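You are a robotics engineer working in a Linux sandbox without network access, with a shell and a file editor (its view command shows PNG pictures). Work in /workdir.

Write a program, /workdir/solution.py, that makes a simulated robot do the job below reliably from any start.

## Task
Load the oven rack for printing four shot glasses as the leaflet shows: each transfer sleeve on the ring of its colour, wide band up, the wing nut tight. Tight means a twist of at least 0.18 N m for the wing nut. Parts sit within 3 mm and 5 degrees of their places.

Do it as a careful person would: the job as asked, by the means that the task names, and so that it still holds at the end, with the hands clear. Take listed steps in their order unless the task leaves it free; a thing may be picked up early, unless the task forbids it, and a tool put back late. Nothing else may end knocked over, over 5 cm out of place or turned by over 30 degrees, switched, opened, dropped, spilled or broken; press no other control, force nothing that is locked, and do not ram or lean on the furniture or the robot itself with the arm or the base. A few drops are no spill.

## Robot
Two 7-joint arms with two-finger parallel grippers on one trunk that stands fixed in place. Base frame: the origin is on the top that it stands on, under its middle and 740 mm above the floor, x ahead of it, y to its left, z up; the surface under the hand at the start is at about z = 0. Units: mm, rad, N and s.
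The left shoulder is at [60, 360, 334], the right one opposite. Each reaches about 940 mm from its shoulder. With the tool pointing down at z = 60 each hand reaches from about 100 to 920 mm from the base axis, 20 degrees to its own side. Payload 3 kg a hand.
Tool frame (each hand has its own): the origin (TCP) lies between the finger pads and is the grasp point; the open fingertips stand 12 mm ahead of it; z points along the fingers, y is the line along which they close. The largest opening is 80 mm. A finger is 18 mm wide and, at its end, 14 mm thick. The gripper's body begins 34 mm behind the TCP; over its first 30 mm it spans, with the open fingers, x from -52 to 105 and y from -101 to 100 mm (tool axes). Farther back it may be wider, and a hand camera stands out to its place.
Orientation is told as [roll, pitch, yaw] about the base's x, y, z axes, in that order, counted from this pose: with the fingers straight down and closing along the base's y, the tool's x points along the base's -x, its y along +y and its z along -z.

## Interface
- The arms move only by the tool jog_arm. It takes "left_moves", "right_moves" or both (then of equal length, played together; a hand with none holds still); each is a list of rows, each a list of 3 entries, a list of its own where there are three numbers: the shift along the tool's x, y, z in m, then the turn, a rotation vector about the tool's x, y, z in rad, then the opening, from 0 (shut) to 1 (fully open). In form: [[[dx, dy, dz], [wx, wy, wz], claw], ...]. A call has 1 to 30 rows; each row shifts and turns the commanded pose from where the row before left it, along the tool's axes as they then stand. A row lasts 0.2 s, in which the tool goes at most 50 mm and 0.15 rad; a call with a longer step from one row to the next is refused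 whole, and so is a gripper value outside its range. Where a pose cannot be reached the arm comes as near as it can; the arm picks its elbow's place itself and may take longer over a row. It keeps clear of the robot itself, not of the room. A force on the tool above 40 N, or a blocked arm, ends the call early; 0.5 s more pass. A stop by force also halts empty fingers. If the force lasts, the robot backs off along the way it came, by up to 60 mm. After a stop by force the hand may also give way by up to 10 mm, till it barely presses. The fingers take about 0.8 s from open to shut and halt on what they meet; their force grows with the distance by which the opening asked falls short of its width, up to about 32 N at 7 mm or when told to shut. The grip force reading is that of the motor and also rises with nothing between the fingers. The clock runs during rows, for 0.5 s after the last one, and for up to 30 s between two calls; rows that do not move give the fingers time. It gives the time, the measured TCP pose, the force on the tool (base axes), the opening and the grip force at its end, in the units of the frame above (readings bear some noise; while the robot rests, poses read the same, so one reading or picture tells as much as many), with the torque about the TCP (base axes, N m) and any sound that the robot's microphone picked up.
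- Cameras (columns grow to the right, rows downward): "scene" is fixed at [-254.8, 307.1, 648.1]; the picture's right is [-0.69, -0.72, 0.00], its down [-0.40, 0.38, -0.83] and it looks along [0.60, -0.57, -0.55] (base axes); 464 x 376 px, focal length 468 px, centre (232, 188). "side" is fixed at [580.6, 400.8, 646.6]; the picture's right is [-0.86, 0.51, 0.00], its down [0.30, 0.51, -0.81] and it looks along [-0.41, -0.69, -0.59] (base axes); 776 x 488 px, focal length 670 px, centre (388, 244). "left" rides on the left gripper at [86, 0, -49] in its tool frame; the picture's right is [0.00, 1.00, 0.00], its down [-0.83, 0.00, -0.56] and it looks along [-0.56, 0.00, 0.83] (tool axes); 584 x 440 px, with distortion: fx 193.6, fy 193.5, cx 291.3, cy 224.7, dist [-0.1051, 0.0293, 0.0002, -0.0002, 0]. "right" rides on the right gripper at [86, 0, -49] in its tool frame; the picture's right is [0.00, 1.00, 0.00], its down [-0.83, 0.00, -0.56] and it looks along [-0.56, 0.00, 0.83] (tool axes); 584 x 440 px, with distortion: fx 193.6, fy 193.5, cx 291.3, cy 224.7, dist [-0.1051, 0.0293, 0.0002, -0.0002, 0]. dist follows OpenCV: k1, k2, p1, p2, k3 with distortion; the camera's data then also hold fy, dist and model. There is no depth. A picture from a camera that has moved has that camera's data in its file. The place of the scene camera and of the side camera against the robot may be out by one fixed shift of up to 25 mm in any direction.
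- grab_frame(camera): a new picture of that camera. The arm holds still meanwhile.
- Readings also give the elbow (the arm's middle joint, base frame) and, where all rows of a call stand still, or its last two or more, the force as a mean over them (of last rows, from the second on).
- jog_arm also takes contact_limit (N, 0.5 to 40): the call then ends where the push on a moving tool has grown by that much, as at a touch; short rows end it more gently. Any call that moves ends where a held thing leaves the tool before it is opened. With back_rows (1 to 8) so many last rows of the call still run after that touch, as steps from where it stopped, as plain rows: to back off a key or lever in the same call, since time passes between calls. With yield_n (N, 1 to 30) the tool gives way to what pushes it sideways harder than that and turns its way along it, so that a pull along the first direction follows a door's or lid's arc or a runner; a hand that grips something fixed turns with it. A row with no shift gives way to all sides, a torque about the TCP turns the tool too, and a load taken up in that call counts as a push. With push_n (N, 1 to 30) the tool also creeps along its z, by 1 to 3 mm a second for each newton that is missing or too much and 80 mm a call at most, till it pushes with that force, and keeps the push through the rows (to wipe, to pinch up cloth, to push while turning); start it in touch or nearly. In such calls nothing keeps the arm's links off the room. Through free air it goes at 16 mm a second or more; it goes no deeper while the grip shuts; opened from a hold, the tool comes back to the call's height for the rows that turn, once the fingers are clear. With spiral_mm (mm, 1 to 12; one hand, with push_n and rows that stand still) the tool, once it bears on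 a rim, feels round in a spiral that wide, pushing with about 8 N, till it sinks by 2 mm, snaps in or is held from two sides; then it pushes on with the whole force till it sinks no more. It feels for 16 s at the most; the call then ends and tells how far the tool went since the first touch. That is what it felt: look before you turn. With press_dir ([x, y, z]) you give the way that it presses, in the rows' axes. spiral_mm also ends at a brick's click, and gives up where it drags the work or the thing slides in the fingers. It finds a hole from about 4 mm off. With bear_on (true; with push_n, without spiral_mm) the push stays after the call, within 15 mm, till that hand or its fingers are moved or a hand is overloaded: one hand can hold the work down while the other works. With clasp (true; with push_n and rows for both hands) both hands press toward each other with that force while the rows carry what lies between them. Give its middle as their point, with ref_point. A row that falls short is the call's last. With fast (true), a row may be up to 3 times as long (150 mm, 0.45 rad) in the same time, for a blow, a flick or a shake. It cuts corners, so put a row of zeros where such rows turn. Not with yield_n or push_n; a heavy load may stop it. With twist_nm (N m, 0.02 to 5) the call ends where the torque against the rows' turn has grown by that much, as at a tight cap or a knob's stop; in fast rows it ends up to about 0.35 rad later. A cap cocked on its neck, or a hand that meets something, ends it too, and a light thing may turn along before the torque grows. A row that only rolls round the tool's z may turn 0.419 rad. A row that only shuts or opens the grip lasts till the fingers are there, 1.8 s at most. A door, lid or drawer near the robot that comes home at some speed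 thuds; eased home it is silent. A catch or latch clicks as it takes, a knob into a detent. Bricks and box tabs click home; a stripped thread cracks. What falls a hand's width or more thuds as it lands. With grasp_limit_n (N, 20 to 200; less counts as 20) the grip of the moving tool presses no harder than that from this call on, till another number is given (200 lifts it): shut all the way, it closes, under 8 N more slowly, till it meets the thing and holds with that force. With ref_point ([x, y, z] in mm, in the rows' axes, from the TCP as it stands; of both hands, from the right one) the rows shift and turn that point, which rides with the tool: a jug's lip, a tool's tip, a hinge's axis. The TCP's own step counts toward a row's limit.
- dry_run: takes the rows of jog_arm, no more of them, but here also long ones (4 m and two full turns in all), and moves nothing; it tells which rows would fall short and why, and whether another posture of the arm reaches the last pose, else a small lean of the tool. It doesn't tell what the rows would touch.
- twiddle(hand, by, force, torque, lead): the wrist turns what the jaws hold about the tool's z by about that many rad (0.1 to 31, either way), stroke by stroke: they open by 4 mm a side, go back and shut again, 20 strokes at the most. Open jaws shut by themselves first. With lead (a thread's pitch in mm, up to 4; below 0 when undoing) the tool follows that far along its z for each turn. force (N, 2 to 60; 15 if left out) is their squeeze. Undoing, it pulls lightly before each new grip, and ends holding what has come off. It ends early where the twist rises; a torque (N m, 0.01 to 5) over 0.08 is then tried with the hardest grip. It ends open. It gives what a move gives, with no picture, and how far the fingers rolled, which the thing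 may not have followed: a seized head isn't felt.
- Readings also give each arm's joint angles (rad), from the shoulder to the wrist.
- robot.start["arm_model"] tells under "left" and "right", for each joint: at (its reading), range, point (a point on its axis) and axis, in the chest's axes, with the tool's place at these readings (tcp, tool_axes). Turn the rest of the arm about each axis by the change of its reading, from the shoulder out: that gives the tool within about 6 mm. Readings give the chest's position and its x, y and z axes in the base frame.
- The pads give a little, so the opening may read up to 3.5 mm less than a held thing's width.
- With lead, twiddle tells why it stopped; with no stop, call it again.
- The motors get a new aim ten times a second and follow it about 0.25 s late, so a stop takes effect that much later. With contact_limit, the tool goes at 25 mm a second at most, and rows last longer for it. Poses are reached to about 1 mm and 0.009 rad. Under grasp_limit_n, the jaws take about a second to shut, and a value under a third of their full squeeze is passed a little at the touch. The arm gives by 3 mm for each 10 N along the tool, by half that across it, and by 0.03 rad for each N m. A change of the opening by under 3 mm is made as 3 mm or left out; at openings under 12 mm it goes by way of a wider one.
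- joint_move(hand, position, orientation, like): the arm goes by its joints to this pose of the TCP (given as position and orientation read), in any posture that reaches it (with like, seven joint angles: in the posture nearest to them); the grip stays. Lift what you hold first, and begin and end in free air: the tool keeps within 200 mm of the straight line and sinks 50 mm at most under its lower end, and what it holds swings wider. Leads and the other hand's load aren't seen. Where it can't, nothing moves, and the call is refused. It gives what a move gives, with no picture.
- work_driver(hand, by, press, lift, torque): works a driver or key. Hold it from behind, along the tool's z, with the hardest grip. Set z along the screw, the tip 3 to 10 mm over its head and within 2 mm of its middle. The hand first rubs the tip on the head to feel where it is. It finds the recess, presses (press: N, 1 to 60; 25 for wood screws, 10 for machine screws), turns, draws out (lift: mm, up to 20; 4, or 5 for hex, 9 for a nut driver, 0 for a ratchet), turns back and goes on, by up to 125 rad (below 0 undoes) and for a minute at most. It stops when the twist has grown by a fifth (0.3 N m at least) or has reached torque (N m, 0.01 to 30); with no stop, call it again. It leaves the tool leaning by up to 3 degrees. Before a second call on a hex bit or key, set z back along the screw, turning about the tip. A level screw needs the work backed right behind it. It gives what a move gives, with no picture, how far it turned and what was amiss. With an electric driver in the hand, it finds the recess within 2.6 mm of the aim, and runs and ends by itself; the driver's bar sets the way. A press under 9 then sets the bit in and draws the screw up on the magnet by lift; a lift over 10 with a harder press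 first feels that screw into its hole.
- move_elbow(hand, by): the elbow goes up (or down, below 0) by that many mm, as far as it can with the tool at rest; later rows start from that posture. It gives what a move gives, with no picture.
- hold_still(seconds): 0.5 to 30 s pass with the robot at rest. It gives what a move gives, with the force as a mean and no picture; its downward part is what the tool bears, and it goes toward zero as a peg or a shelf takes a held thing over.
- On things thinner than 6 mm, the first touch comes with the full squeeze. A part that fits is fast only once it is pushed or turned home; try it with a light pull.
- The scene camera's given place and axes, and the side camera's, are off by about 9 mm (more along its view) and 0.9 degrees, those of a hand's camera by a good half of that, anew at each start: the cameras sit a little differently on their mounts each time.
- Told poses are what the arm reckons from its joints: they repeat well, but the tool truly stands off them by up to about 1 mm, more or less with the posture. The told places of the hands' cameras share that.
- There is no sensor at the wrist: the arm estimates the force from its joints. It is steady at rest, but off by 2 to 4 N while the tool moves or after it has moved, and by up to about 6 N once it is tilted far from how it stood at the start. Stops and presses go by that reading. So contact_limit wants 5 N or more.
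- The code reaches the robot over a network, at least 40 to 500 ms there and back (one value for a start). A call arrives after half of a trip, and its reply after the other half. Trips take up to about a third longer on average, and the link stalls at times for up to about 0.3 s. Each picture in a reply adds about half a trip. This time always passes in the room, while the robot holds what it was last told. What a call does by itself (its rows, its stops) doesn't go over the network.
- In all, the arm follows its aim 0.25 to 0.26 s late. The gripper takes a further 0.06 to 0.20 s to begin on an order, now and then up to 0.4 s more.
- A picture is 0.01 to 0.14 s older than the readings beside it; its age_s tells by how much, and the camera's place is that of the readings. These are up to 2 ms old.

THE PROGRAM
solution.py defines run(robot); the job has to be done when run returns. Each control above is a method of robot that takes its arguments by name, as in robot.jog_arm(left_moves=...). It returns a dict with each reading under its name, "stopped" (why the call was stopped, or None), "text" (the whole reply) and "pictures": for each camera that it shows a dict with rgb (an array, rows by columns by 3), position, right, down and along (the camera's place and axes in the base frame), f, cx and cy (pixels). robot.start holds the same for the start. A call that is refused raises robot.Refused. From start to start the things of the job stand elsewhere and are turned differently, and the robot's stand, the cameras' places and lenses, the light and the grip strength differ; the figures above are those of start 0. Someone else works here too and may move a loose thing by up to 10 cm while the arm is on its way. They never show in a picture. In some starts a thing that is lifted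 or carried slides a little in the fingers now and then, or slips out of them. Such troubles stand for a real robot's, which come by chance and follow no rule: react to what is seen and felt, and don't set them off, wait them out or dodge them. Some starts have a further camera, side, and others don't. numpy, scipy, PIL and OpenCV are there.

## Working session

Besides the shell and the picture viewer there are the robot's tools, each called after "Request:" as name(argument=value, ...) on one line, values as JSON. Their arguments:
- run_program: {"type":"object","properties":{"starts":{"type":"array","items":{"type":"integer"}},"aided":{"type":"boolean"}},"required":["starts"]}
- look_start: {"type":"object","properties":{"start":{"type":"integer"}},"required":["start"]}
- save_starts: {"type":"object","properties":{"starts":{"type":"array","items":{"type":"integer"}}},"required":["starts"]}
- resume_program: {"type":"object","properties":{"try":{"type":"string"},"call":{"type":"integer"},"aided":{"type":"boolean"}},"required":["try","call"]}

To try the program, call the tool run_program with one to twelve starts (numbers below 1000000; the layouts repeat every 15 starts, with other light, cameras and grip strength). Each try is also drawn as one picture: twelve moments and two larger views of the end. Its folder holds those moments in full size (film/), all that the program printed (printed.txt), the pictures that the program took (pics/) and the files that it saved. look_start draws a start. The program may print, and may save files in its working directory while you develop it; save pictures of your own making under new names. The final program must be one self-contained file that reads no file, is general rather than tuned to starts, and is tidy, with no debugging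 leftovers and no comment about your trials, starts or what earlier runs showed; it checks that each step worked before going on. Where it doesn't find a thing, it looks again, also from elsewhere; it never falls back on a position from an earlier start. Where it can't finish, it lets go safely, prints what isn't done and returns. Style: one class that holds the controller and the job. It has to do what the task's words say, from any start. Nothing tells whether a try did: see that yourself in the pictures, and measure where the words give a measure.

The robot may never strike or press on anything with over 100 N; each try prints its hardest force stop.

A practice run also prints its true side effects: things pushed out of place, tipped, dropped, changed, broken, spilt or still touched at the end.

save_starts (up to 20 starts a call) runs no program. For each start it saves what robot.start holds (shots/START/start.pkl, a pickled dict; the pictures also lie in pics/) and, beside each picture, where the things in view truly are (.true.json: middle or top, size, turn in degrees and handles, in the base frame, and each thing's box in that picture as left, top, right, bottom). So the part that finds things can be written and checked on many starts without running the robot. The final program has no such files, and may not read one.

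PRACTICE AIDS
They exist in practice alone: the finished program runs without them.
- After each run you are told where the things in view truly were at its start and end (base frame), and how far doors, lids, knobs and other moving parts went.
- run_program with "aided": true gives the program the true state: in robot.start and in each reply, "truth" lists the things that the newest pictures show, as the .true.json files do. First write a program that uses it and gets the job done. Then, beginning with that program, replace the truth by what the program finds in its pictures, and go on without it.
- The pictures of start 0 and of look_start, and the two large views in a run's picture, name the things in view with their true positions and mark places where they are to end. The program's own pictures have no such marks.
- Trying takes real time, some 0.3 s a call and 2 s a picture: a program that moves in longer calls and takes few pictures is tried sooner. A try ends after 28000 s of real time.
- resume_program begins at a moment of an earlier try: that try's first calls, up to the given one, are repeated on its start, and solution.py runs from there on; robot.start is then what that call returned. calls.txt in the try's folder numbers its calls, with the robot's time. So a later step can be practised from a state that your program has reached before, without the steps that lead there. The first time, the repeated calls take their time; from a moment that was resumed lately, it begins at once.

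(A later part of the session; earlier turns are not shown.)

```bash
cd /workdir; ls; ls runs | tail -30; wc -l src/*; ls runs/047_start167; grep -v "JM extra\|< refit\|joint r\|pic \[" runs/047_start167/trace.txt | cut -c1-200 | tail -80
```

```text
dev
pics
runs
shots
solution.py
src
src_020
src_025
src_027
src_029
src_031
src_033
src_035
src_036
src_040
src_042
start0
tmp
045_start142
045_start143
045_start144
045_start145
045_start146
045_start147
046_start137
046_start138
046_start148
046_start149
046_start150
046_start151
046_start152
046_start153
046_start154
046_start155
046_start156
046_start157
047_start158
047_start159
047_start160
047_start161
047_start162
047_start163
047_start164
047_start165
047_start166
047_start167
047_start168
047_start169
  110 src/a_head.py
  190 src/b_math.py
  270 src/b_see.py
   13 src/c_init.py
  282 src/c_see.py
  251 src/d_move.py
  521 src/e_job.py
    4 src/f_tail.py
 1641 total
calls.txt
film
film.png
log.pkl
pics
printed.txt
solution.py
state.pkl
trace.txt
  < map_clutter [8] = arr(378, 4) (13s)
 < survey  = None (40s)
  > right_nut <nut [ 504.97 -300.07    9.51] y-37 tilt94.2 q2.36>
   < free_spots <nut [ 504.97 -300.07    9.51] y-37 tilt94.2 q2.36> = [12]
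  < right_nut  = None
 < load_next nut = False
 > survey nut
  < views_from [8] [12.95  7.24 17.59] = [8] (14s)
   < calibrate <rack [ 270.81 -265.8     0.57] y-0> [8] = True
  < find_rack [8] = True
  < views_from [[30 -40 260 -45 40] [90 0 250 0 52] [10 0 230 0 30] [30 50 260 55 40]] [ 270.92 -265.88    0.57] = [view view view] (4s)
  < calibrate <rack [ 270.92 -265.88    0.57] y-0> [11] = True
  < spot_dropped_nut [11] = [<nut [ 505.88 -299.7     9.59] y-35 tilt94.0 q2.34>] (6s)
  < find_wall [11] = -589.00
  < map_clutter [8] = arr(431, 4) (13s)
 < survey  = None (39s)
  > right_nut <nut [ 505.63 -299.86    9.59] y-36 tilt94.0 q2.34>
   < free_spots <nut [ 505.63 -299.86    9.59] y-36 tilt94.0 q2.34> = [12]
  < right_nut  = None
 < load_next nut = False
 > survey nut
  < views_from [8] [  5.16 -10.99   2.29] = [7] (15s)
   < calibrate <rack [ 270.99 -265.79    0.57] y-0> [7] = True
  < find_rack [7] = True
  < views_from [[30 -40 260 -45 40] [90 0 250 0 52] [10 0 230 0 30] [30 50 260 55 40]] [ 270.67 -266.02    0.57] = [view view view] (4s)
  < calibrate <rack [ 270.67 -266.02    0.57] y-0> [10] = True
  < spot_dropped_nut [10] = [<nut [ 504.61 -300.3    10.55] y-42 tilt92.3 q2.29>] (5s)
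  < find_wall [10] = -589.00
  < map_clutter [7] = arr(366, 4) (11s)
 < survey  = None (38s)
  > right_nut <nut [ 504.49 -300.36   10.55] y-42 tilt92.3 q2.29>
   < free_spots <nut [ 504.49 -300.36   10.55] y-42 tilt92.3 q2.29> = [12]
  < right_nut  = None
 < load_next nut = False
 > survey nut
  < views_from [8] [10.87  8.48 -6.31] = [8] (15s)
   < calibrate <rack [ 270.9  -265.98    0.57] y-0> [8] = True
  < find_rack [8] = True
  < views_from [[30 -40 260 -45 40] [90 0 250 0 52] [10 0 230 0 30] [30 50 260 55 40]] [ 271.18 -266.05    0.57] = [view view view] (4s)
  < calibrate <rack [ 271.18 -266.05    0.57] y-0> [11] = True
  < spot_dropped_nut [11] = [<nut [ 505.16 -299.6     9.29] y-44 tilt91.3 q2.38>] (6s)
  < find_wall [11] = -590.50
  < map_clutter [8] = arr(398, 4) (14s)
 < survey  = None (41s)
  > right_nut <nut [ 505.08 -299.63    9.29] y-45 tilt91.3 q2.38>
   < free_spots <nut [ 505.08 -299.63    9.29] y-45 tilt91.3 q2.38> = [12]
  < right_nut  = None
 < load_next nut = False
 > survey nut
  < views_from [8] [ 6.21 17.41  7.39] = [8] (14s)
   < calibrate <rack [ 271.02 -265.74    0.57] y-0> [8] = True
  < find_rack [8] = True
  < views_from [[30 -40 260 -45 40] [90 0 250 0 52] [10 0 230 0 30] [30 50 260 55 40]] [ 270.45 -266.15    0.57] = [view view view] (4s)
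  < calibrate <rack [ 270.45 -266.15    0.57] y-0> [11] = True
  < spot_dropped_nut [11] = [<nut [ 505.01 -300.      9.5 ] y-42 tilt92.0 q2.34>] (5s)
  < find_wall [11] = -590.50
  < map_clutter [8] = arr(408, 4) (13s)
 < survey  = None (39s)
  > right_nut <nut [ 504.9  -300.13    9.5 ] y-42 tilt92.0 q2.34>
   < free_spots <nut [ 504.9  -300.13    9.5 ] y-42 tilt92.0 q2.34> = [12]
  < right_nut  = None
 < load_next nut = False
 > survey nut
  < views_from [8] [-5.31 16.43 13.1 ] = [8] (14s)
   < calibrate <rack [ 270.95 -266.02    0.57] y-0> [8] = True
  < find_rack [8] = True
  < views_from [[30 -40 260 -45 40] [90 0 250 0 52] [10 0 230 0 30] [30 50 260 55 40]] [ 270.56 -266.24    0.57] = [view view view] (4s)
  < calibrate <rack [ 270.56 -266.24    0.57] y-0> [11] = True
  < spot_dropped_nut [11] = [<nut [ 505.68 -299.43   10.79] y-27 tilt96.7 q2.30>] (6s)
  < find_wall [11] = -590.50
  < map_clutter [8] = arr(438, 4) (13s)
 < survey  = None (38s)
  > right_nut <nut [ 505.36 -299.61   10.79] y-28 tilt96.7 q2.30>
   < free_spots <nut [ 505.36 -299.61   10.79] y-28 tilt96.7 q2.30> = [12]
  < right_nut  = None
 < load_next nut = False
> withdraw 
      #587 jog_a r t917 [320.2, -188.2, 179.1] [0, 40, 55] F [-1.3, -3.2, -2.6] Tz -0.02 w 34.0 0.1 {'contact_limit': 15}  
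< withdraw  = None (7s)
END real 861 s, robot 921 s, 589 calls, 202 pics
```

```bash
cd /workdir; cat src/e_job.py
```

```text
    # ---- handling one part ----

    def carry_to(self, foot, yaw, **options):
        """Moves the hand straight so that its part is square to the table at a place; False if it does not get there."""
        axes = turn(2, yaw) @ turn(1, self.held.lean) @ self.held.axes.T
        tcp = foot - axes @ self.held.foot
        return self.line(tcp, axes, **options) and length(self.pose()[0] - tcp) < 4

    def held_pose(self):
        tcp, axes = self.pose()
        return tcp + axes @ self.held.foot, axes @ self.held.axes

    def hangs(self):
        """Whether the fingers still have their part."""
        return abs(self.reading('width') - self.held.sort.width) < 3.5 and self.reading('finger_force') > 1.2

    def has_slid(self):
        return (PADS - self.held.foot) @ self.held.axes[:, 2] > self.held.sort.hold + 4

    def measure_held(self, view):
        """Finds how the part sits in the fingers."""
        held, (tcp, tool), view = self.held, self.pose(), copy(view)
        up, view.load = held.axes[:, 2], NO_BALLS
        frame = np.stack([np.cross((0, 1, 0), up), (0, 1, 0), up], 1)
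        spread = (2, 1, 1, .5, 1.5, .001 if held.name in ROUND else 2)

        def in_hand(p):
            spin = Rotation.from_rotvec(frame @ p[3:] / 50).as_matrix()
            return PADS + spin @ (held.foot - PADS) + frame @ p[:3], spin @ held.axes

        def fit(guess):
            def stage(p):
                foot, axes = in_hand(guess + p)
                return view, tcp + tool @ foot, tool @ axes

            fitted, quality = match([(held.name, NO_BALLS, stage)], spread, SEARCH)
            return quality, guess + fitted

        quality, change = fit(np.zeros(6))
        if quality < .55:
            guesses = product(range(5, -21, -5), (-10, 0, 10), (0,) if held.name in ROUND else (-6.5, 0, 6.5))
            fits = [fit(np.array([0, 0, drop, 0., tilt, spin])) for drop, tilt, spin in guesses]
            merits = [found - .004 * (abs(p[2]) + abs(p[5])) - .012 * abs(p[4]) for found, p in fits]
            if max(merits) > quality + .04:
                quality, change = fit(fits[np.argmax(merits)][1])
        if quality > .33:
            held.foot, held.axes = in_hand(change)

    def sight(self, part):
        """Looks whether a loose part is still about where it was, and takes over its place."""
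        found = self.refit(part, [self.look()], (6, 4, 2.5, 1.5))
        if found.quality > .35:
            put(part, found.foot, found.axes)
        return found.quality > .35

    def fetch(self, part, hold):
        """Takes a part from the table; True once it hangs in the fingers at the hover."""
        sort, way, axes = hold.sort, hold.pick, attitude(hold.pick.yaw, hold.pick.pitch)
        if not self.travel(way.q):
            return False
        self.grip(sort.opening)
        grasp, start = thing(part.name, PADS, part.yaw, part.lean), part.yaw
        grasp.axes, grasp.sort = axes.T @ grasp.axes, sort
        grasp.foot = PADS - sort.hold * grasp.axes[:, 2] - (0, hold.side * sort.aside, 0)

        def reach(height, **options):
            tool = part.axes @ grasp.axes.T
            tcp = part.foot + height * UP - tool @ grasp.foot
            return self.line(tcp, tool, **options) and length(self.pose()[0] - tcp) < 4

        care = dict(contact_limit=10) if self.leeway else {}
        there = self.sight(part) and reach(25, **care) and self.sight(part) and reach(22, **care) and reach(0, contact_limit=7)
        self.held = grasp
        if there:
            self.grip(sort.squeeze)
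            there = self.hangs()
        if not there:
            self.grip(sort.opening)
        foot = self.held_pose()[0]
        self.carry_to(np.array([*foot[:2], max(foot[2], clear_height(part))]), part.yaw, step=8.)
        self.carry_to(way.hover, start)
        if there and self.hangs():
            self.parts = [other for other in self.parts if other is not part]
            self.measure_held(self.look())
            return True
        self.held = None
        return False

    def aim(self, seat):
        """Measures the rack and the held part in one picture; gives the place for its foot, or None if the rack is gone."""
        view = self.look()
        self.measure_held(view)
        rings = self.rack.foot + np.vstack(SHAPES['rack'].rims) @ self.rack.axes.T
        if not self.sight_rack(view, rise=1) and in_sight(view, rings, self.blockers()).mean() > .25:
            return None
        return self.goal(self.held.name, seat).foot

    def insert(self, seat, yaw):
        """Lowers the held part onto its peg or rod; True once it is down."""
        sort = SORTS[self.held.name]
        for attempt in range(4):
            for _ in range(4):
                foot = self.aim(seat)
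                if foot is None or not self.hangs():
                    return False
                above = foot + (sort.entry + 7 - sort.seat) * UP
                now, axes = self.held_pose()
                if length((now - above) * (1, 1, .1)) < .5 and length(axes[:2, 2]) < .02:
                    break
                if not self.carry_to(above, yaw) and self.now['stopped']:
                    return False
            down = foot + (sort.release - sort.seat) * UP
            if self.carry_to(above - 11 * UP, yaw, step=2.5, contact_limit=6):
                self.carry_to(down - 1.5 * UP, yaw, contact_limit=6)
            elif attempt and not sort.soft:
                self.jog([(np.zeros(3), np.zeros(3))] * 3, push_n=8, spiral_mm=3, press_dir=(-UP @ self.pose()[1]).tolist())
                self.measure_held(self.look())
                self.carry_to(self.held_pose()[0], yaw)
            if self.held_pose()[0][2] < down[2] + min((sort.entry - sort.release) / 3, 7):
                return True
            self.carry_to(above, yaw, step=8.)
        return False

    def square(self, yaw):
        """Turns the seated cross back by as much as it has turned in the fingers."""
        self.measure_held(self.look())
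        (tcp, tool), axes = self.pose(), self.held_pose()[1]
        self.line(tcp, turn(2, fold(yaw - np.arctan2(axes[1, 0], axes[0, 0]))) @ tool)

    def stand(self, foot, yaw):
        """Lowers the held part onto the table; True once it is down."""
        self.measure_held(self.look())
        self.carry_to(foot + 25 * UP, yaw)
        self.carry_to(foot - UP, yaw, contact_limit=6)
        return self.held_pose()[0][2] < foot[2] + 20

    def deliver(self, part, goal, way, yaw):
        """Takes the held part to a place, lets go of it there and draws back; True if it is seen there."""
        sort = self.held.sort
        if not (self.travel(way.q) and self.hangs()):
            return False
        self.held.lean = goal.lean
        down = self.insert(goal.seat, yaw) if goal.seat else self.stand(goal.foot, yaw)
        foot = self.held_pose()[0]
        if down and goal.seat and part.name == 'cross':
            self.square(yaw)
        if down:
            self.grip(sort.opening)
        self.carry_to(np.array([*foot[:2], max(foot[2], clear_height(goal))]), yaw)
        self.carry_to(way.hover, yaw)
        if not down:
            return False
        self.held, part.seat, part.lean = None, goal.seat, goal.lean
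        view, foot[2] = self.look(), goal.foot[2]
        spins = np.arange(-12, 12) * np.pi / 48 if part.name == 'cross' else [0.]
        found = max((self.refit(thing(part.name, foot, yaw + spin, goal.lean), [view]) for spin in spins),
                    key=lambda fit: fit.quality)
        put(part, foot, found.axes)
        self.parts.append(part)
        return found.quality > .25

    def transfer(self, part, goal, hold):
        """Takes a part to a place on the rack or on the table, else back; True if it is seen at the goal."""
        yaw = hold.place.yaw + part.yaw - hold.pick.yaw
        if part.name == 'cross':
            yaw = yaw - fold(yaw - goal.yaw, np.pi / 2)
        if self.fetch(part, hold) and self.has_slid() and self.deliver(part, copy(part), hold.pick, part.yaw):
            self.fetch(part, hold)
        way = hold.place if self.held else hold.pick
        if self.held and self.deliver(part, goal, way, yaw) and (self.in_place(part) or not goal.seat):
            return True
        self.mishaps.append(way.q)
        if self.held and self.hangs():
            self.deliver(part, copy(part), hold.pick, part.yaw)
        if self.held and self.hangs():
            raise Unfinished(f'a {part.name} could not be put down')
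        self.held = None
        self.grip(hold.sort.opening)
        return False

    def free_spots(self, part):
        """Places amid those where parts have stood, well apart and in easy reach, with the most room around them."""
        spots = table_points(0, 10).reshape(-1, 3)
        hull = cv2.convexHull(np.float32(self.ground))
        known = np.array([cv2.pointPolygonTest(hull, spot[:2], True) for spot in spots]) > -25
        spots = spots[known & (abs(length((spots - SHOULDER)[:, :2]) - 350) < 130) & (self.off_rack(spots) > 45)]
        room = self.room_gap(np.hstack([spots + 40 * UP, np.zeros((len(spots), 1))])[:, None], self.posts(part))
        chosen = []
        for spot in spots[np.argsort(-room)][:(room > SORTS[part.name].radius + 15).sum()]:
            if all(length(spot - other) > 40 for other in chosen):
                chosen.append(spot)
        return chosen[:12]

    def access(self, part, options, posts):
        """How well the hand gets at a part, summed over some holds."""
        return sum(np.clip(max(way.ease for way in self.strokes(part, hold, posts)), 0, .5) for hold in options)

    def relay(self, part, goal, least):
        """A free spot from where a part can be taken in a better hold, and the hold to get it there; or None.

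        A part on its side is stood up, or else laid down where it can be stood up from.
        """
        stands = [thing(part.name, spot, np.arctan2(*(spot - SHOULDER)[1::-1])) for spot in self.free_spots(part)]
        stops = [(stand, goal) for stand in stands]
        posts = self.posts(part)
        if not stands or self.access(part, holds(part), posts) <= least / 2:
            return None
        if part.lean:
            upright = max(stands, key=lambda stand: self.access(stand, holds(part)[:4], posts))
            beds = [lying(part.name, stand.foot, yaw) for stand in stands for yaw in YAWS[::4]]
            stops += [(bed, upright) for bed in beds if self.room_gap(balls_of(bed), posts) > 5]
        for stop, end in stops:
            first = self.plan_transfer(part, stop)
            if first and first.ease > least:
                second = self.plan_transfer(stop, end, part)
                if second and second.ease > least:
                    return stop, first
        return None

    def plan_nudge(self, part, posts):
        """The way to push a part that lies on its side to where it can be taken, with the shut fingers."""
        best, sort = SimpleNamespace(ease=0.), SORTS[part.name]
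        for distance, quarter in product((30, 55, 85), range(4)) if part.lean else ():
            push = heading(part.yaw + quarter * np.pi / 2)
            beds = [lying(part.name, middle_of(part) + share * distance * push, part.yaw) for share in (.4, .7, 1)]
            if min(self.room_gap(balls_of(bed), posts) for bed in beds) < self.leeway + 2:
                continue
            access = self.access(beds[-1], holds(part), posts)
            extent, corner = (sort.radius, 2) if quarter % 2 else (sort.height / 2, 9)
            edge = middle_of(part) * (1, 1, 0) - extent * push + 22 * UP
            for pitch in np.radians([0, 25, 42, 58]) if access > best.ease else ():
                behind, ahead = edge - (17 + corner + 14 * pitch) * push, edge + (distance - 12) * push
                points = np.array([behind + 140 * UP, behind, ahead, ahead + 110 * UP])
                axes = attitude(YAWS, pitch)
                ease, q = self.postures(np.tile(points, (len(YAWS), 1, 1)), axes, 0, posts)
                clear = ball_gap(placed(hand_balls(self.hand, 0), axes, behind), balls_of(part)) > corner
                ease = np.minimum(ease, access) * clear
                if ease.max() > best.ease:
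                    best = SimpleNamespace(ease=ease.max(), q=q[ease.argmax()], axes=axes[ease.argmax()], points=points)
        return best

    def nudge(self, part):
        """Pushes a part that lies on its side into the open; False if there is no way to."""
        way = self.plan_nudge(part, self.posts(part))
        if way.ease < .04:
            return False
        self.mishaps.append(way.q)
        if self.travel(way.q):
            self.grip(0)
            if self.line(way.points[1], way.axes, contact_limit=7):
                self.line(way.points[2], way.axes, contact_limit=7)
            self.line(self.pose()[0] + 110 * UP)
        return True

    def plan_clearing(self, part):
        """A loose neighbour that keeps the hand from a part, a free spot for it, and the hold; or None."""
        others = sorted((other for other in self.parts if not other.seat and other is not part),
                        key=lambda other: length(other.foot - middle_of(part)))
        rooms = [self.posts(part, *others[:count]) for count in range(5)]
        gains = np.diff([self.access(part, holds(part), posts) or self.plan_nudge(part, posts).ease for posts in rooms])
        for other in (other for other, gain in zip(others, gains) if gain > .15):
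            for spot in self.free_spots(other):
                stop = thing(other.name, spot, other.yaw)
                hold = length(spot - middle_of(part)) > 160 and self.plan_transfer(other, stop)
                if hold:
                    return other, stop, hold
        return None

    def shift_rack(self, to):
        """Lifts the rack a little by its rod and stands it at a place close by; True if it is seen afterwards."""
        best = (.15,)
        posts = self.posts()
        posts = posts[length(posts[:, :2] - self.rack.foot[:2]) > 8]
        for pitch in np.radians([34, 26, 42, 50]):
            axes = attitude(YAWS, pitch)
            pads = np.array([(*self.rack.foot[:2], 150), (*self.rack.foot[:2], ROD_HOLD), (*to, ROD_HOLD), (*to, 150)])
            ease, q = self.postures(pads - apply(axes, PADS)[:, None], axes, 30, posts)
            best = max(best, (ease.max(), axes[ease.argmax()], q[ease.argmax()]), key=lambda option: option[0])
        if len(best) == 1 or not self.travel(best[2]):
            return True
        self.grip(30)
        if not self.sight_rack(self.look()):
            return False
        start, there, lead = self.rack.foot, np.array([*to, 0.]), ROD_HOLD * UP - best[1] @ PADS
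        if self.line(start + lead + 30 * UP, best[1]) and self.line(start + lead, best[1], contact_limit=7):
            self.grip(0, grasp_limit_n=20)
            if self.grip(0, grasp_limit_n=200) > 4:
                self.line(start + lead + 7 * UP, step=3.)
                self.line(there + lead + 7 * UP, step=4.)
                self.line(there + lead - UP, step=2.)
            self.grip(30)
        foot = (self.pose()[0] - lead) * (1, 1, 0)
        self.line(foot + lead + 45 * UP, best[1])
        self.shifted = self.shifted + (foot - start)[:2]
        self.move_rack(thing('rack', foot, self.rack.yaw))
        return self.sight_rack(self.look())

    def make_room(self):
        """Shifts the rack if that brings its pegs into better reach."""
        for _ in range(3):
            to = self.plan_rack_shift()
            if to is None or self.shift_rack(to):
                return
            self.survey()

    # ---- the wing nut ----

    def right_nut(self, nut):
        """Takes a tipped nut by the tips of its wings and sets it down nearer to upright, or at least better turned."""
        posts, wings = self.posts(nut), nut.axes[:, 0]
        yaw = np.arctan2(-wings[0], wings[1])
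        yaw += np.pi * (nut.axes[:, 2] @ heading(yaw) < 0)
        pivot = nut.foot + 16 * nut.axes[:, 2] - 20 * abs(wings[2]) * UP
        spot = [*self.free_spots(nut), pivot][0]

        def ways(floor, yaws, pitch):
            axes = attitude(yaws, np.radians(pitch))
            balls = placed(hand_balls(self.hand, 60), axes[0], np.zeros(3))
            tcp = floor + (3 - (balls[:, 2] - balls[:, 3]).min()) * UP
            ease, q = self.postures(np.tile([tcp + 130 * UP, tcp], (len(yaws), 1, 1)), axes, 60, posts)
            return [SimpleNamespace(tcp=tcp, axes=axes[k], ease=ease[k], q=q[k]) for k in range(len(yaws))]

        for backward, before, after in RIGHTINGS:
            pick, = ways(pivot, [yaw + np.pi * backward], before)
            if pick.ease < .1:
                continue
            pairs = zip(ways(spot, YAWS, after), ways(spot, YAWS + np.pi * (1 - backward), RIGHTINGS[0][1]))
            place, _ = max(pairs, key=lambda pair: min(pair[0].ease, .5) + .3 * np.clip(pair[1].ease, 0, 1))
            if place.ease > .1 and self.travel(pick.q):
                break
        else:
            return
        self.grip(60)
        if self.line(pick.tcp + 25 * UP, pick.axes) and self.line(pick.tcp, pick.axes, contact_limit=7):
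            for opening in (60, 0):
                self.opening[self.hand] = opening
                self.jog([(np.zeros(3), np.zeros(3))] * 7, push_n=6)
        self.line(self.pose()[0] + 130 * UP)
        if 10 < self.reading('width') < 50 and self.travel(place.q):
            self.line(place.tcp, place.axes, contact_limit=6)
            self.grip(60)
            self.line(place.tcp + 130 * UP)

    def plan_turning(self, nut):
        """The yaw and posture above the nut from which the hand, pointing down, can roll by half a turn."""
        points = np.tile(nut.foot + np.outer([75, 16, 8], UP), (len(YAWS), 1, 1))
        posts = self.posts(nut)
        ease, q = self.postures(points, attitude(YAWS, 0), 56, posts[length(posts[:, :2] - nut.foot[:2]) > 8], np.pi + .1)
        return SimpleNamespace(ease=ease.max(), q=q[ease.argmax()], yaw=YAWS[ease.argmax()])

    def nut_views(self, way):
        """Three pictures over half a turn of the hand above the nut."""
        if not self.travel(way.q):
            raise Unfinished('the hand has no way to the wing nut')
        views = [self.look()]
        for _ in range(2):
            self.roll(np.pi / 2)
            views.append(self.look())
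        return views

    def spot_nut(self, views):
        """The nut's height and yaw on its rod, by its colour."""
        yaws, feet = np.arange(0, np.pi, .05), self.rack.foot + np.outer(np.arange(92, 122, .5), UP)
        points = feet[:, None, None] + BRASS @ inverse(turn(2, yaws))
        score = np.mean([sample(likeness(chroma(view.rgb) - view.white, 'brass').astype(np.float32), project(view, points))
                         for view in views], (0, 3))
        height, yaw = np.unravel_index(cv2.GaussianBlur(score, (0, 0), 1.5).argmax(), score.shape)
        if score[height, yaw] < .6:
            raise Unfinished('the wing nut is not to be seen on its rod')
        return thing('nut', feet[height], yaws[yaw], seat='rod')

    def run_down(self, tcp, spare):
        """Turns the nut by half turns until it holds the twist twice running. spare: the roll left for the first stroke."""
        stalls, twist = 0, 0.
        for _ in range(40):
            if self.grip(0) < 10:
                break
            made = self.roll(spare, .13, twist_nm=.3)
            stalls = stalls + 1 if self.now['stopped'] and made < .25 else 0
            if self.now['stopped']:
                made += self.roll(min(spare - made, .1), .05)
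            spare, loaded = spare - made, self.reading('wrist_torque')[2]
            self.grip(56)
            before, twist = twist, loaded - self.reading('wrist_torque')[2]
            if before > SNUG and twist > TIGHT and made < 1 or stalls == 4:
                return True
            if spare < .1:
                spare -= self.roll(-np.pi)
                self.line(tcp, attitude(self.reading('orientation')[2], 0))
        self.grip(56)
        return False

    def tighten(self):
        """Tightens the wing nut with the left hand, which has the room to roll above it."""
        if not self.travel(AWAY):
            raise Unfinished('the right arm cannot make room at the wing nut')
        self.hand = 'left'
        way = self.plan_turning(next(part for part in self.parts if part.name == 'nut'))
        if way.ease <= 0:
            raise Unfinished('the hand has no room to turn the wing nut')
        self.grip(56)
        views = self.nut_views(way)
        self.find_rack(views)
        nut = loose = self.spot_nut(views)
        for _ in range(3):
            spare = (nut.yaw - way.yaw) % np.pi
            self.roll(-spare)
            tcp, axes = self.on_rack(0, 0, NUT_SEAT + 15.5), attitude(way.yaw + spare - np.pi, 0)
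            tight = self.line(tcp + 32 * UP, axes) and self.line(tcp, axes, contact_limit=7) and self.run_down(tcp, spare)
            self.line(self.pose()[0] + 65 * UP)
            nut = self.spot_nut(self.nut_views(way))
            if tight and nut.foot[2] < max(NUT_SEAT + 2, loose.foot[2] - 6):
                return
        raise Unfinished('the wing nut is not tight')

    # ---- the job ----

    def seats(self, name):
        """The places of a sort on the rack, the nearest to the arm first."""
        if name in ('cross', 'nut'):
            return ['rod']
        return sorted(PEGS, key=lambda colour: length((self.on_rack(*PEGS[colour], 0) - SHOULDER)[:2]))

    def goal(self, name, seat):
        return thing(name, self.on_rack(*PEGS.get(seat, (0, 0)), SORTS[name].seat),
                     self.rack.yaw + np.pi / 4 * (name == 'cross'), seat=seat)

    def in_place(self, part):
        """Whether a part is on its seat, and the cross square over the glasses."""
        return part.seat and (part.name != 'cross' or abs(fold(part.yaw - self.goal('cross', 'rod').yaw, np.pi / 2)) < ASKEW)

    def open_seats(self, name):
        taken = [part.seat for part in self.parts if part.name == name and self.in_place(part)]
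        return [seat for seat in self.seats(name) if seat not in taken]

    def plan_next(self, name):
        """The handiest transfer that brings a part of a sort nearer to one of the open seats; or None."""
        loose = sorted((part for part in self.parts if part.name == name and not self.in_place(part)),
                       key=lambda part: -length((part.foot - SHOULDER)[:2]))
        pairs = [(part, self.goal(name, seat)) for seat in self.open_seats(name)
                 for part in loose if part.colour in (False, seat)]
        if not pairs:
            return None
        options = []
        for part, goal in pairs if name == 'sleeve' else pairs[:len(loose)]:
            hold = None if part.lean and name == 'wrap' else self.plan_transfer(part, goal)
            options.append((hold.ease if hold else -1, part, goal, hold))
            if options[-1][0] > .5:
                break
        ease, part, goal, hold = max(options, key=lambda option: option[0])
        if ease < .25 and not part.seat:
            goal, hold = self.relay(part, goal, max(ease + .15, 0)) or (goal, hold)
        return (part, goal, hold) if hold else self.plan_clearing(part)

    def load_next(self, name):
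        """Makes the next transfer, at need with less than the usual margins; False if the table has to be surveyed."""
        for part in self.parts:
            if part.lean and part.name == name == 'nut':
                self.right_nut(part)
                return False
        for leeway in (0., 2., 4.):
            self.leeway = leeway
            plan = self.plan_next(name)
            done = plan and self.transfer(*plan)
            if plan or any(self.nudge(part) for part in self.parts if part.name == name):
                break
        self.leeway = 0.
        return done

    def inspect(self, name):
        """Whether all parts of a sort are seen on their seats from around the rack."""
        views = self.views_from(RACK_STATIONS, self.rack.foot)
        return all(self.shows(part, views) for part in self.parts if part.name == name)

    def load_all(self, name):
        """One step of the leaflet."""
        setbacks, place = 0, None
        for _ in range(20):
            if name != 'nut' and (place is None or length(self.rack.foot - place) > 10):
                self.make_room()
                place = self.rack.foot
            if not self.open_seats(name):
                if name == 'nut' or self.inspect(name):
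                    return
            elif self.load_next(name):
                continue
            setbacks += 1
            if setbacks > 7:
                break
            self.survey(name)
            if not self.open_seats(name):
                return
        raise Unfinished(f'a {name} is not to be seen' if self.missing(name) else f'a {name} would not go on the rack')

    def withdraw(self):
        """Stands down whatever is still held and takes the hand out of the way."""
        if self.held and self.hangs():
            self.line(self.pose()[0] - self.held_pose()[0][2] * UP, contact_limit=6)
            self.grip(self.held.sort.opening)
        self.held, tcp = None, self.pose()[0]
        self.line(np.array([*tcp[:2], max(tcp[2], 180)]), contact_limit=15)
        self.travel(PARKED)

    def run(self):
        steps = ['the glasses', 'the sleeves', 'the wraps', 'the cross', 'the wing nut', 'tightening it']
        try:
            for hand in SIDE:
                self.hand = hand
                self.line(np.array([*self.pose()[0][:2], max(self.pose()[0][2], 380)]))
            self.travel(PARKED)
            self.hand = 'right'
            self.survey()
            for name in SORTS:
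                self.load_all(name)
                steps.pop(0)
            self.tighten()
            print('The rack is loaded and the wing nut is tight.')
        except (Unfinished, self.robot.Refused) as reason:
            print(f'Stopped: {reason}. Not done: {", ".join(steps)}.')
        self.withdraw()
```

```bash
cd /workdir; grep -n "load_next nut\|load_all\|fetch\|deliver\|right_nut" runs/047_start167/trace.txt | cut -c1-220 | tail -40; cat runs/047_start167/printed.txt | tail
```

```text
741:   > fetch <wrap [ 236.18 -136.69    0.  ] y0 q0.98> {sort={height=64.00 radius=26.00 hold=58.00 opening=18.00 width=6.30 entry=88.00 seat=8.00 aside=24.00 squeeze=0.00 release=46.00 fold=48 soft=True} pitch=0.59 sid
759:   < fetch  = True (8s)
760:   > deliver <wrap [ 235.98 -136.22    0.  ] y0 q0.98> <wrap [ 314.12 -309.26    8.48] y-0 @green> {yaw=0.39 pitch=0.59 ease=1.38 hover=[ 351.09 -294.01  118.  ]} -0.26
791:   < deliver  = True (12s)
798:   > fetch <wrap [100.82 -92.16  -0.  ] y0 q1.06> {sort={height=64.00 radius=26.00 hold=58.00 opening=18.00 width=6.30 entry=88.00 seat=8.00 aside=24.00 squeeze=0.00 release=46.00 fold=48 soft=True} pitch=0.59 side=1
822:   < fetch  = True (9s)
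823:   > deliver <wrap [100.55 -92.11  -0.  ] y0 q1.06> <wrap [ 314.42 -223.59    8.69] y-0 @blue> {yaw=0.65 pitch=0.59 ease=1.39 hover=[ 346.21 -199.31  118.  ]} -4.58
864:   < deliver  = True (15s)
886:< load_all wrap = None (90s)
893:   > fetch <cross [ 430.46 -115.95   -0.  ] y42 q1.07> {sort={height=16.00 radius=13.00 hold=16.00 opening=40.00 width=25.00 entry=118.00 seat=88.00 aside=0.00 squeeze=0.00 release=88.00 fold=4 soft=False} pitch=0.59
917:   < fetch  = True (8s)
918:   > deliver <cross [ 430.14 -115.8    -0.  ] y42 q1.07> <cross [ 270.99 -266.32   88.34] y45 @rod> {yaw=6.02 pitch=0.59 ease=1.37 hover=[ 309.61 -276.74  148.  ]} 2.35
972:   < deliver  = True (11s)
992:< load_all cross = None (25s)
997:   > fetch <nut [ 444.   -304.36   -0.  ] y178 q0.78> {sort={height=22.00 radius=9.00 hold=13.00 opening=34.00 width=17.00 entry=118.00 seat=111.00 aside=0.00 squeeze=0.00 release=111.00 fold=2 soft=False} pitch=0.59
1019:   < fetch  = True (8s)
1020:   > deliver <nut [ 444.42 -303.54   -0.  ] y177 q0.78> <nut [ 271.05 -266.22  111.57] y-0 @rod> {yaw=0.65 pitch=0.59 ease=1.39 hover=[ 302.83 -241.94  148.  ]} 0.13
1025:   < deliver  = False
1028: < load_next nut = False (11s)
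1076:  > right_nut <nut [ 505.38 -299.94    9.45] y-37 tilt94.1 q2.35>
1078:  < right_nut  = None
1079: < load_next nut = False
1125:  > right_nut <nut [ 504.97 -300.07    9.51] y-37 tilt94.2 q2.36>
1127:  < right_nut  = None
1128: < load_next nut = False
1172:  > right_nut <nut [ 505.63 -299.86    9.59] y-36 tilt94.0 q2.34>
1174:  < right_nut  = None
1175: < load_next nut = False
1216:  > right_nut <nut [ 504.49 -300.36   10.55] y-42 tilt92.3 q2.29>
1218:  < right_nut  = None
1219: < load_next nut = False
1263:  > right_nut <nut [ 505.08 -299.63    9.29] y-45 tilt91.3 q2.38>
1265:  < right_nut  = None
1266: < load_next nut = False
1310:  > right_nut <nut [ 504.9  -300.13    9.5 ] y-42 tilt92.0 q2.34>
1312:  < right_nut  = None
1313: < load_next nut = False
1359:  > right_nut <nut [ 505.36 -299.61   10.79] y-28 tilt96.7 q2.30>
1361:  < right_nut  = None
1362: < load_next nut = False
Stopped: a nut would not go on the rack. Not done: the wing nut, tightening it.
```

```bash
cd /workdir; cat src/a_head.py src/b_math.py src/c_init.py
```

```text
"""Loads the oven rack: glasses, transfer sleeves, wraps, hold-down cross, wing nut.

Lengths are in mm, angles in rad, places in the base frame.
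"""
from copy import copy
from itertools import product
from types import SimpleNamespace

import cv2
import numpy as np
from scipy.spatial import cKDTree
from scipy.spatial.transform import Rotation

# The right arm. The left one is its mirror image in y, at the same joint angles.
SIDE = {'right': 1., 'left': -1.}
OTHER = {'right': 'left', 'left': 'right'}
SHOULDER = np.array([60., -360., 334.])
UPPER_ARM = np.array([82.5, 0., 316.])
FOREARM = np.array([-82.5, 0., 384.])
WRIST_TO_TCP = np.array([-88., 0., 207.])
JOINT_LOW = np.array([-2.862, -1.728, -2.862, .105, -2.862, -.46, -3.648])
JOINT_HIGH = np.array([2.862, 1.728, 2.862, 3.037, 2.862, 3.124, 2.077])
PARKED = np.array([0., -.6, 0., 2., 0., 2.2, 0.])
AWAY = np.array([.15, -.7, 0., 1.5, 0., 2., 0.])
DOWN = np.diag([-1., 1., -1.])
UP = np.array([0., 0., 1.])

# Each link as runs of balls in its own frame: first ball, last ball (x, y, z, radius), count.
LINKS = [np.vstack([np.linspace(*run) for run in link]) for link in (
    [((0, 0, -320, 72), (0, 0, -215, 58), 4), ((-80, 0, -300, 75), (-30, 0, -260, 62), 2)],
    [((0, 0, -190, 56), (0, 0, -110, 56), 3), ((0, -20, -75, 56), (0, -72, 0, 57), 4),
     ((0, -40, 0, 56), (0, 0, 0, 56), 2)],
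    [((0, 0, 190, 56), (0, 0, 110, 56), 3), ((0, 20, 75, 56), (0, 72, 0, 57), 4)],
    [((0, 0, 235, 56), (82.5, 56, 316, 56), 4)],
    [((0, -56, 0, 56), (0, -10, 0, 56), 2), ((-30, -35, 30, 56), (-82.5, 0, 120, 56), 4)],
    [((0, 0, -240, 56), (0, 20, -195, 50), 2), ((0, 55, -160, 40), (0, 88, -60, 36), 4),
     ((0, 80, 0, 50), (0, 55, 0, 50), 2)],
    [((0, 0, 0, 50), (-88, 0, 0, 50), 4), ((-88, 0, -52, 46), (-88, 0, 25, 46), 3)],
    [((0, 0, -130, 46), (0, -60, -122, 25), 2), ((0, -72, -85, 31), (0, 75, -85, 31), 6),
     ((0, -77, -60, 25), (0, 77, -60, 25), 7), ((-37, 0, -62, 19), (-30, 0, -75, 24), 2),
     ((50, 0, -80, 10), (88, 0, -60, 20), 2)])]
PALM = np.vstack([np.linspace((x, -92, -42, 8.5), (x, 92, -42, 8.5), 13) for x in (-10, 10)]
                 + [np.linspace((-47, -12, -48, 6), (-47, 12, -48, 6), 3)])
FINGER = np.array([(-4, 7, 6, 7), (4, 7, 6, 7), (0, 8, -5, 9), (0, 14, -17, 10), (0, 17, -29, 10)], float)
MAST = np.vstack([np.linspace((0, 0, 90, 40), (-150, 0, 790, 45), 14), [(0, 0, 30, 60), (55, 0, 105, 40), (-145, 0, 920, 90)]])
# The hand and the arm's stand with the margins by which the robot keeps them apart.
HAND_ZONE = np.vstack([np.linspace((0, -75, -51, 49), (0, 75, -51, 49), 7), np.linspace((0, -47, -6, 39), (0, 47, -6, 39), 3)])
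STAND_ZONE = np.vstack([np.linspace((73, -360, 70, 70), (73, -360, 110, 70), 3),
                        np.linspace((60, -360, 180, 51), (60, -360, 334, 51), 6)])
PADS = np.array([0., 0., 5.])
EYE = np.array([86., 0., -49.])
YAWS = np.arange(48) * np.pi / 24
NO_BALLS = np.zeros((0, 4))

# The rack in its own frame.
PLATE, PLATE_HALF, RING_RADIUS, PEG_TOP, ROD_TOP = 8., 85., 36.8, 38., 118.
PEGS = {'blue': (43., 43.), 'green': (43., -43.), 'orange': (-43., 43.), 'pink': (-43., -43.)}
ROD_HOLD, RACK_PLAY = 106., 40.
NUT_SEAT, SNUG, TIGHT, ASKEW = 104., .2, .34, .044

# Seeing: the part of the picture above the gripper's body, the searched area, and chroma by colour.
FRAME = np.array([584., 408.])
AREA, CELL = (-20., 700., -760., 80.), 1.5
TINTS = {'blue': (-.48, .48), 'green': (-.67, -.25), 'orange': (.58, -.42), 'pink': (.72, .38), 'brass': (.25, -.8)}

# The widths, in pixels, of the rounds of a search for an outline.
SEARCH = (6, 4, 2.5, 1.5, 1.5)

# Heights on a sleeve: its wide band, and its picture, which the wrap covers.
BAND, MOTIF = (64., 68.), (30., 40., 50., 58.)

# Places of the hand camera (x, y, z) with the hand's yaw and pitch in degrees; those for the rack count from it.
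HIGH_STATIONS = [(330, -430, 450, 0, 5), (270, -340, 450, 0, 8), (330, -250, 450, 0, 5), (290, -110, 450, 0, 10),
                 (240, -160, 420, 50, 34), (290, -290, 420, 0, 34), (390, -370, 420, 0, 32), (280, -450, 420, -35, 34)]
RACK_STATIONS = [(30, -40, 260, -45, 40), (90, 0, 250, 0, 52), (10, 0, 230, 0, 30), (30, 50, 260, 55, 40)]
SPARE_STATIONS = [(230, -480, 300, 0, 34), (390, -480, 300, 0, 34), (420, -340, 300, 0, 34), (400, -200, 300, 0, 34),
                  (230, -170, 300, 45, 34)]
END_STATIONS = [(150, 210), (190, 310), (-150, 210), (-190, 310)]
# The wrist keeps ahead of this x. Posts stand in for what lies beyond the searched area or has not been looked at yet.
BEHIND = -110.
BEYOND = np.array([(230, 250, 170, 100), (450, 250, 170, 100), (720, 200, 130, 290), (720, 400, 130, 290)], float)
UNSEEN = np.array([(x, y, 50, 110 if x < 600 else 290) for x in range(180, 720, 90) for y in range(-640, 100, 90)], float)


def sort(height, radius, hold, opening, width, entry, seat, **more):
    """A sort of part. hold: the pads' height on it; entry, release, seat: heights of its foot on the rack."""
    usual = dict(aside=0., squeeze=0., release=seat, fold=len(YAWS), soft=False)
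    return SimpleNamespace(height=height, radius=radius, hold=hold, opening=opening, width=width,
                           entry=entry, seat=seat, **{**usual, **more})


SORTS = {
    'glass': sort(80., 19., 70., 54., 37.3, PEG_TOP, PLATE),
    'sleeve': sort(74., 20.5, 66., 56., 41., 88., PLATE, squeeze=39.5, soft=True),
    'wrap': sort(64., 26., 58., 18., 6.3, 88., PLATE, aside=24., release=46., soft=True),
    'cross': sort(16., 13., 16., 40., 25., ROD_TOP, 88., fold=4),
    'nut': sort(22., 9., 13., 34., 17., ROD_TOP, 111., fold=2)}

# Holds, the best first. On a standing part: the tool's pitch against it, in degrees. On a part that lies on its side:
# the pads' share of its height, and that pitch. There a wrap is taken across, not by its wall.
PITCHES = (34, 42, 26, 50, 15, 58, 0, 66, 76, 86, -10, -20)
LYING_HOLDS = ((.8, 68), (.8, 78), (.8, -50), (.8, -56), (.8, 88), (.65, -48), (.6, 80),
               (.5, 105), (.5, -75), (.2, 105), (.2, -90), (.2, 124), (.2, -105))
# Ways to turn a tipped nut: whether the hand faces against its lean, and the tool's pitch at taking and at setting down.
RIGHTINGS = ((1, -10, 58), (1, -20, 50), (0, 32, -36), (1, 8, 66), (1, 15, 15), (0, 15, 15), (1, 34, 34), (0, 34, 34))
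ACROSS = dict(aside=0., opening=68., width=36., squeeze=36.)


class Unfinished(Exception):
    """The job cannot go on."""


def turn(axis, angle):
    """Rotation matrices about the x (0), y (1) or z (2) axis."""
    angle = np.asarray(angle, float)
    i, j = (axis + 1) % 3, (axis + 2) % 3
    matrix = np.zeros(angle.shape + (3, 3))
    matrix[..., axis, axis] = 1
    matrix[..., i, i] = matrix[..., j, j] = np.cos(angle)
    matrix[..., j, i] = np.sin(angle)
    matrix[..., i, j] = -np.sin(angle)
    return matrix


def attitude(yaw, pitch):
    """Tool axes that close level; a positive pitch brings the hand camera over the TCP."""
    return turn(2, yaw) @ turn(1, pitch) @ DOWN


def apply(matrix, vector):
    return (matrix @ np.asarray(vector, float)[..., None])[..., 0]


def inverse(matrix):
    return np.swapaxes(matrix, -1, -2)


def fold(angle, period=2 * np.pi):
    return (angle + period / 2) % period - period / 2


def length(vector):
    return np.linalg.norm(vector, axis=-1)


def link_frames(q):
    """Axes and origin of the right arm's stand, six links and tool."""
    axes = [np.broadcast_to(np.eye(3), q.shape[:-1] + (3, 3))]
    for joint in range(7):
        axes.append(axes[-1] @ turn(2 - joint % 2, q[..., joint]))
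    shoulder = np.broadcast_to(SHOULDER, q.shape[:-1] + (3,))
    elbow = shoulder + apply(axes[3], UPPER_ARM)
    wrist = elbow + apply(axes[4], FOREARM)
    tcp = wrist + apply(axes[6], WRIST_TO_TCP)
    return list(zip(axes, [shoulder] * 4 + [elbow, wrist, wrist, tcp]))


def tool_pose(hand, q):
    mirror = np.diag([1, SIDE[hand], 1])
    axes, tcp = link_frames(q)[7]
    return tcp @ mirror, mirror @ axes @ mirror


def slack_of(q):
    return np.minimum(q - JOINT_LOW, JOINT_HIGH - q).min(-1)


def joint_angles(hand, tcp, axes, q7, wrist_branch, shoulder_branch):
    """Closed-form inverse kinematics; also the distance to the nearest joint limit (-1: no solution)."""
    mirror = np.diag([1, SIDE[hand], 1])
    axes6 = mirror @ axes @ mirror @ turn(2, -q7)
    span = tcp @ mirror - apply(axes6, WRIST_TO_TCP) - SHOULDER
    upper, fore = length(UPPER_ARM), length(FOREARM)
    bend = ((span ** 2).sum(-1) - upper ** 2 - fore ** 2) / (2 * upper * fore)
    q4 = np.arccos(np.clip(bend, -1, 1)) + np.arccos(UPPER_ARM[2] / upper) + np.arccos(FOREARM[2] / fore)
    span4, span6 = apply(turn(1, -q4), UPPER_ARM) + FOREARM, apply(inverse(axes6), span)
    tip = span4[..., 2] / np.hypot(span6[..., 0], span6[..., 2])
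    q6 = np.arctan2(-span6[..., 0], span6[..., 2]) + wrist_branch * np.arccos(np.clip(tip, -1, 1))
    q6 = fold(q6 - 1.3) + 1.3
    span5 = apply(turn(1, q6), span6)
    q5 = fold(np.arctan2(span4[..., 1], span4[..., 0]) - np.arctan2(span5[..., 1], span5[..., 0]))
    axes3 = axes6 @ turn(1, -q6) @ turn(2, -q5) @ turn(1, -q4)
    q1 = np.arctan2(shoulder_branch * axes3[..., 1, 2], shoulder_branch * axes3[..., 0, 2])
    q2 = shoulder_branch * np.arccos(np.clip(axes3[..., 2, 2], -1, 1))
    q3 = np.arctan2(shoulder_branch * axes3[..., 2, 1], -shoulder_branch * axes3[..., 2, 0])
    q = np.stack(np.broadcast_arrays(q1, q2, q3, q4, q5, q6, q7), -1)
    return q, np.where((abs(bend) < 1) & (abs(tip) < 1), slack_of(q), -1)


def glide(hand, q, shift):
    """The postures after a straight shift of the tool, which the robot makes with the least motion of its joints.

    Also their distance on the way to the nearest joint limit or singular posture, where the elbow may swing anywhere
    (-1: out of reach).
    """
    (axes, start), slack = link_frames(q)[7], np.inf
    for share in (.15, .35, .55, .75, .9, 1, 1):
        frames = link_frames(q)
        spin, tcp = axes @ inverse(frames[7][0]), frames[7][1]
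        pivots = np.stack([link[..., 2 - joint % 2] for joint, (link, _) in enumerate(frames[1:])], -2)
        rates = np.concatenate([np.cross(pivots, np.stack([tcp - origin for _, origin in frames[1:]], -2)) / 300, pivots], -1)
        miss = np.concatenate([(start + share * shift * (1, SIDE[hand], 1) - tcp) / 300,
                               (spin - inverse(spin))[..., [2, 0, 1], [1, 2, 0]] / 2], -1)
        square = inverse(rates) @ rates + 1e-3 * np.eye(6)
        q = q + (rates @ np.linalg.solve(square, miss[..., None]))[..., 0]
        firmness = 3 * np.sqrt(np.linalg.eigvalsh(square)[..., 0]) - .24
        slack = np.minimum(slack, np.minimum(slack_of(q), np.maximum(firmness, .03)))
    return q, np.where(length(miss) < .01, slack, -1)


def placed(balls, axes, origin):
    centres = balls[..., :3] @ inverse(axes) + origin[..., None, :]
    return np.concatenate([centres, np.broadcast_to(balls[..., 3:], centres.shape[:-1] + (1,))], -1)


def arm_balls(hand, q):
    return [placed(balls, *frame) * [1, SIDE[hand], 1, 1] for balls, frame in zip(LINKS, link_frames(q))]


def hand_balls(hand, opening):
    finger = FINGER + [0, opening / 2, 0, 0]
    return np.vstack([LINKS[7] * [1, SIDE[hand], 1, 1], PALM, finger, finger * [1, -1, 1, 1]])


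def ball_gap(first, second):
    """The least distance between two sets of balls."""
    a, b = first[..., :3], second[..., :3]
    square = (a * a).sum(-1)[..., :, None] + (b * b).sum(-1)[..., None, :] - 2 * a @ inverse(b)
    return (np.sqrt(np.maximum(square, 0)) - first[..., :, None, 3] - second[..., None, :, 3]).min((-1, -2))


def post_gap(balls, posts):
    """The least distance between balls and upright posts (x, y, radius, top)."""
    balls, posts = balls.astype(np.float32), posts.astype(np.float32)
    beside = np.hypot(balls[..., None, 0] - posts[:, 0], balls[..., None, 1] - posts[:, 1]) - posts[:, 2]
    above = balls[..., None, 2] - posts[:, 3]
    gap = np.hypot(np.maximum(beside, 0), np.maximum(above, 0)) + np.minimum(np.maximum(beside, above), 0)
    return (gap.min(-1, initial=1e3) - balls[..., 3]).min(-1)


def heading(yaw):
    return np.stack([np.cos(yaw), np.sin(yaw), np.zeros_like(yaw)], -1)


def part_balls(name):
    """A part as balls in its own frame, which has its origin at the foot."""
    if name == 'cross':
        return np.array([(0, 0, 6, 14)] + [(*heading(arm * np.pi / 2)[:2] * reach, 1, 9)
                                           for arm in range(4) for reach in (22, 36, 50, 64)])
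    if name == 'nut':
        return np.array([(-14, 0, 14, 8), (0, 0, 9, 10), (14, 0, 14, 8)], float)
    height, radius = SORTS[name].height, SORTS[name].radius
    return np.linspace((0, 0, .6 * radius, radius), (0, 0, height - radius, radius), 4)


def balls_of(part):
    return placed(part_balls(part.name), part.axes, part.foot)


def thing(name, foot, yaw=0., lean=0., colour=False, seat=None):
    """A part or the rack. lean: a quarter turn if it lies on its side; seat: the ring or rod that it sits on."""
    return SimpleNamespace(name=name, foot=np.array(foot, float), yaw=yaw, lean=lean, axes=turn(2, yaw) @ turn(1, lean),
                           colour=colour, seat=seat)


def lying(name, middle, yaw, colour=False):
    """A round part on its side on the table, with its top toward the yaw."""
    sort = SORTS[name]
    return thing(name, np.array([*middle[:2], sort.radius]) - heading(yaw) * sort.height / 2, yaw, np.pi / 2, colour)


def end_for_end(part):
    """A round part in the same place, the other way round."""
    other = copy(part)
    put(other, 2 * middle_of(part) - part.foot, part.axes @ turn(0, np.pi))
    return other


def middle_of(part):
    return part.foot + part.axes[:, 2] * SORTS[part.name].height / 2


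def clear_height(part):
    """The height of its foot at which a part has left its place, or its peg or rod."""
    return SORTS[part.name].entry + 8 if part.seat else part.foot[2] + 25


def holds(part):
    """The ways to hold a part, the best first: how it is gripped, at which pitch, and by which wall."""
    sort = SORTS[part.name]
    grips = [(sort, pitch) for pitch in PITCHES]
    if part.lean:
        grips = [(SimpleNamespace(**{**vars(sort), **(ACROSS if sort.aside else {}), 'hold': share * sort.height}), pitch)
                 for share, pitch in LYING_HOLDS]
    return [SimpleNamespace(sort=grip, pitch=np.radians(pitch), side=side, rank=rank)
            for rank, (grip, pitch) in enumerate(grips) for side in ((1, -1) if grip.aside else (0,))]


def put(item, foot, axes):
    item.foot, item.axes, item.yaw = foot, axes, np.arctan2(-axes[0, 1], axes[1, 1])


class RackLoader:
    """The controller and the job. One hand works at a time."""

    def __init__(self, robot):
        self.robot, self.now = robot, robot.start
        self.hand, self.held = 'right', None
        self.opening = {hand: 80. for hand in SIDE}
        self.mount = {hand: np.zeros(6) for hand in SIDE}
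        self.random = np.random.default_rng(0)
        self.rack, self.parts, self.clutter, self.wall = None, [], UNSEEN, -570.
        self.shifted, self.ground, self.mishaps, self.leeway = np.zeros(2), np.zeros((0, 2)), [], 0.
```

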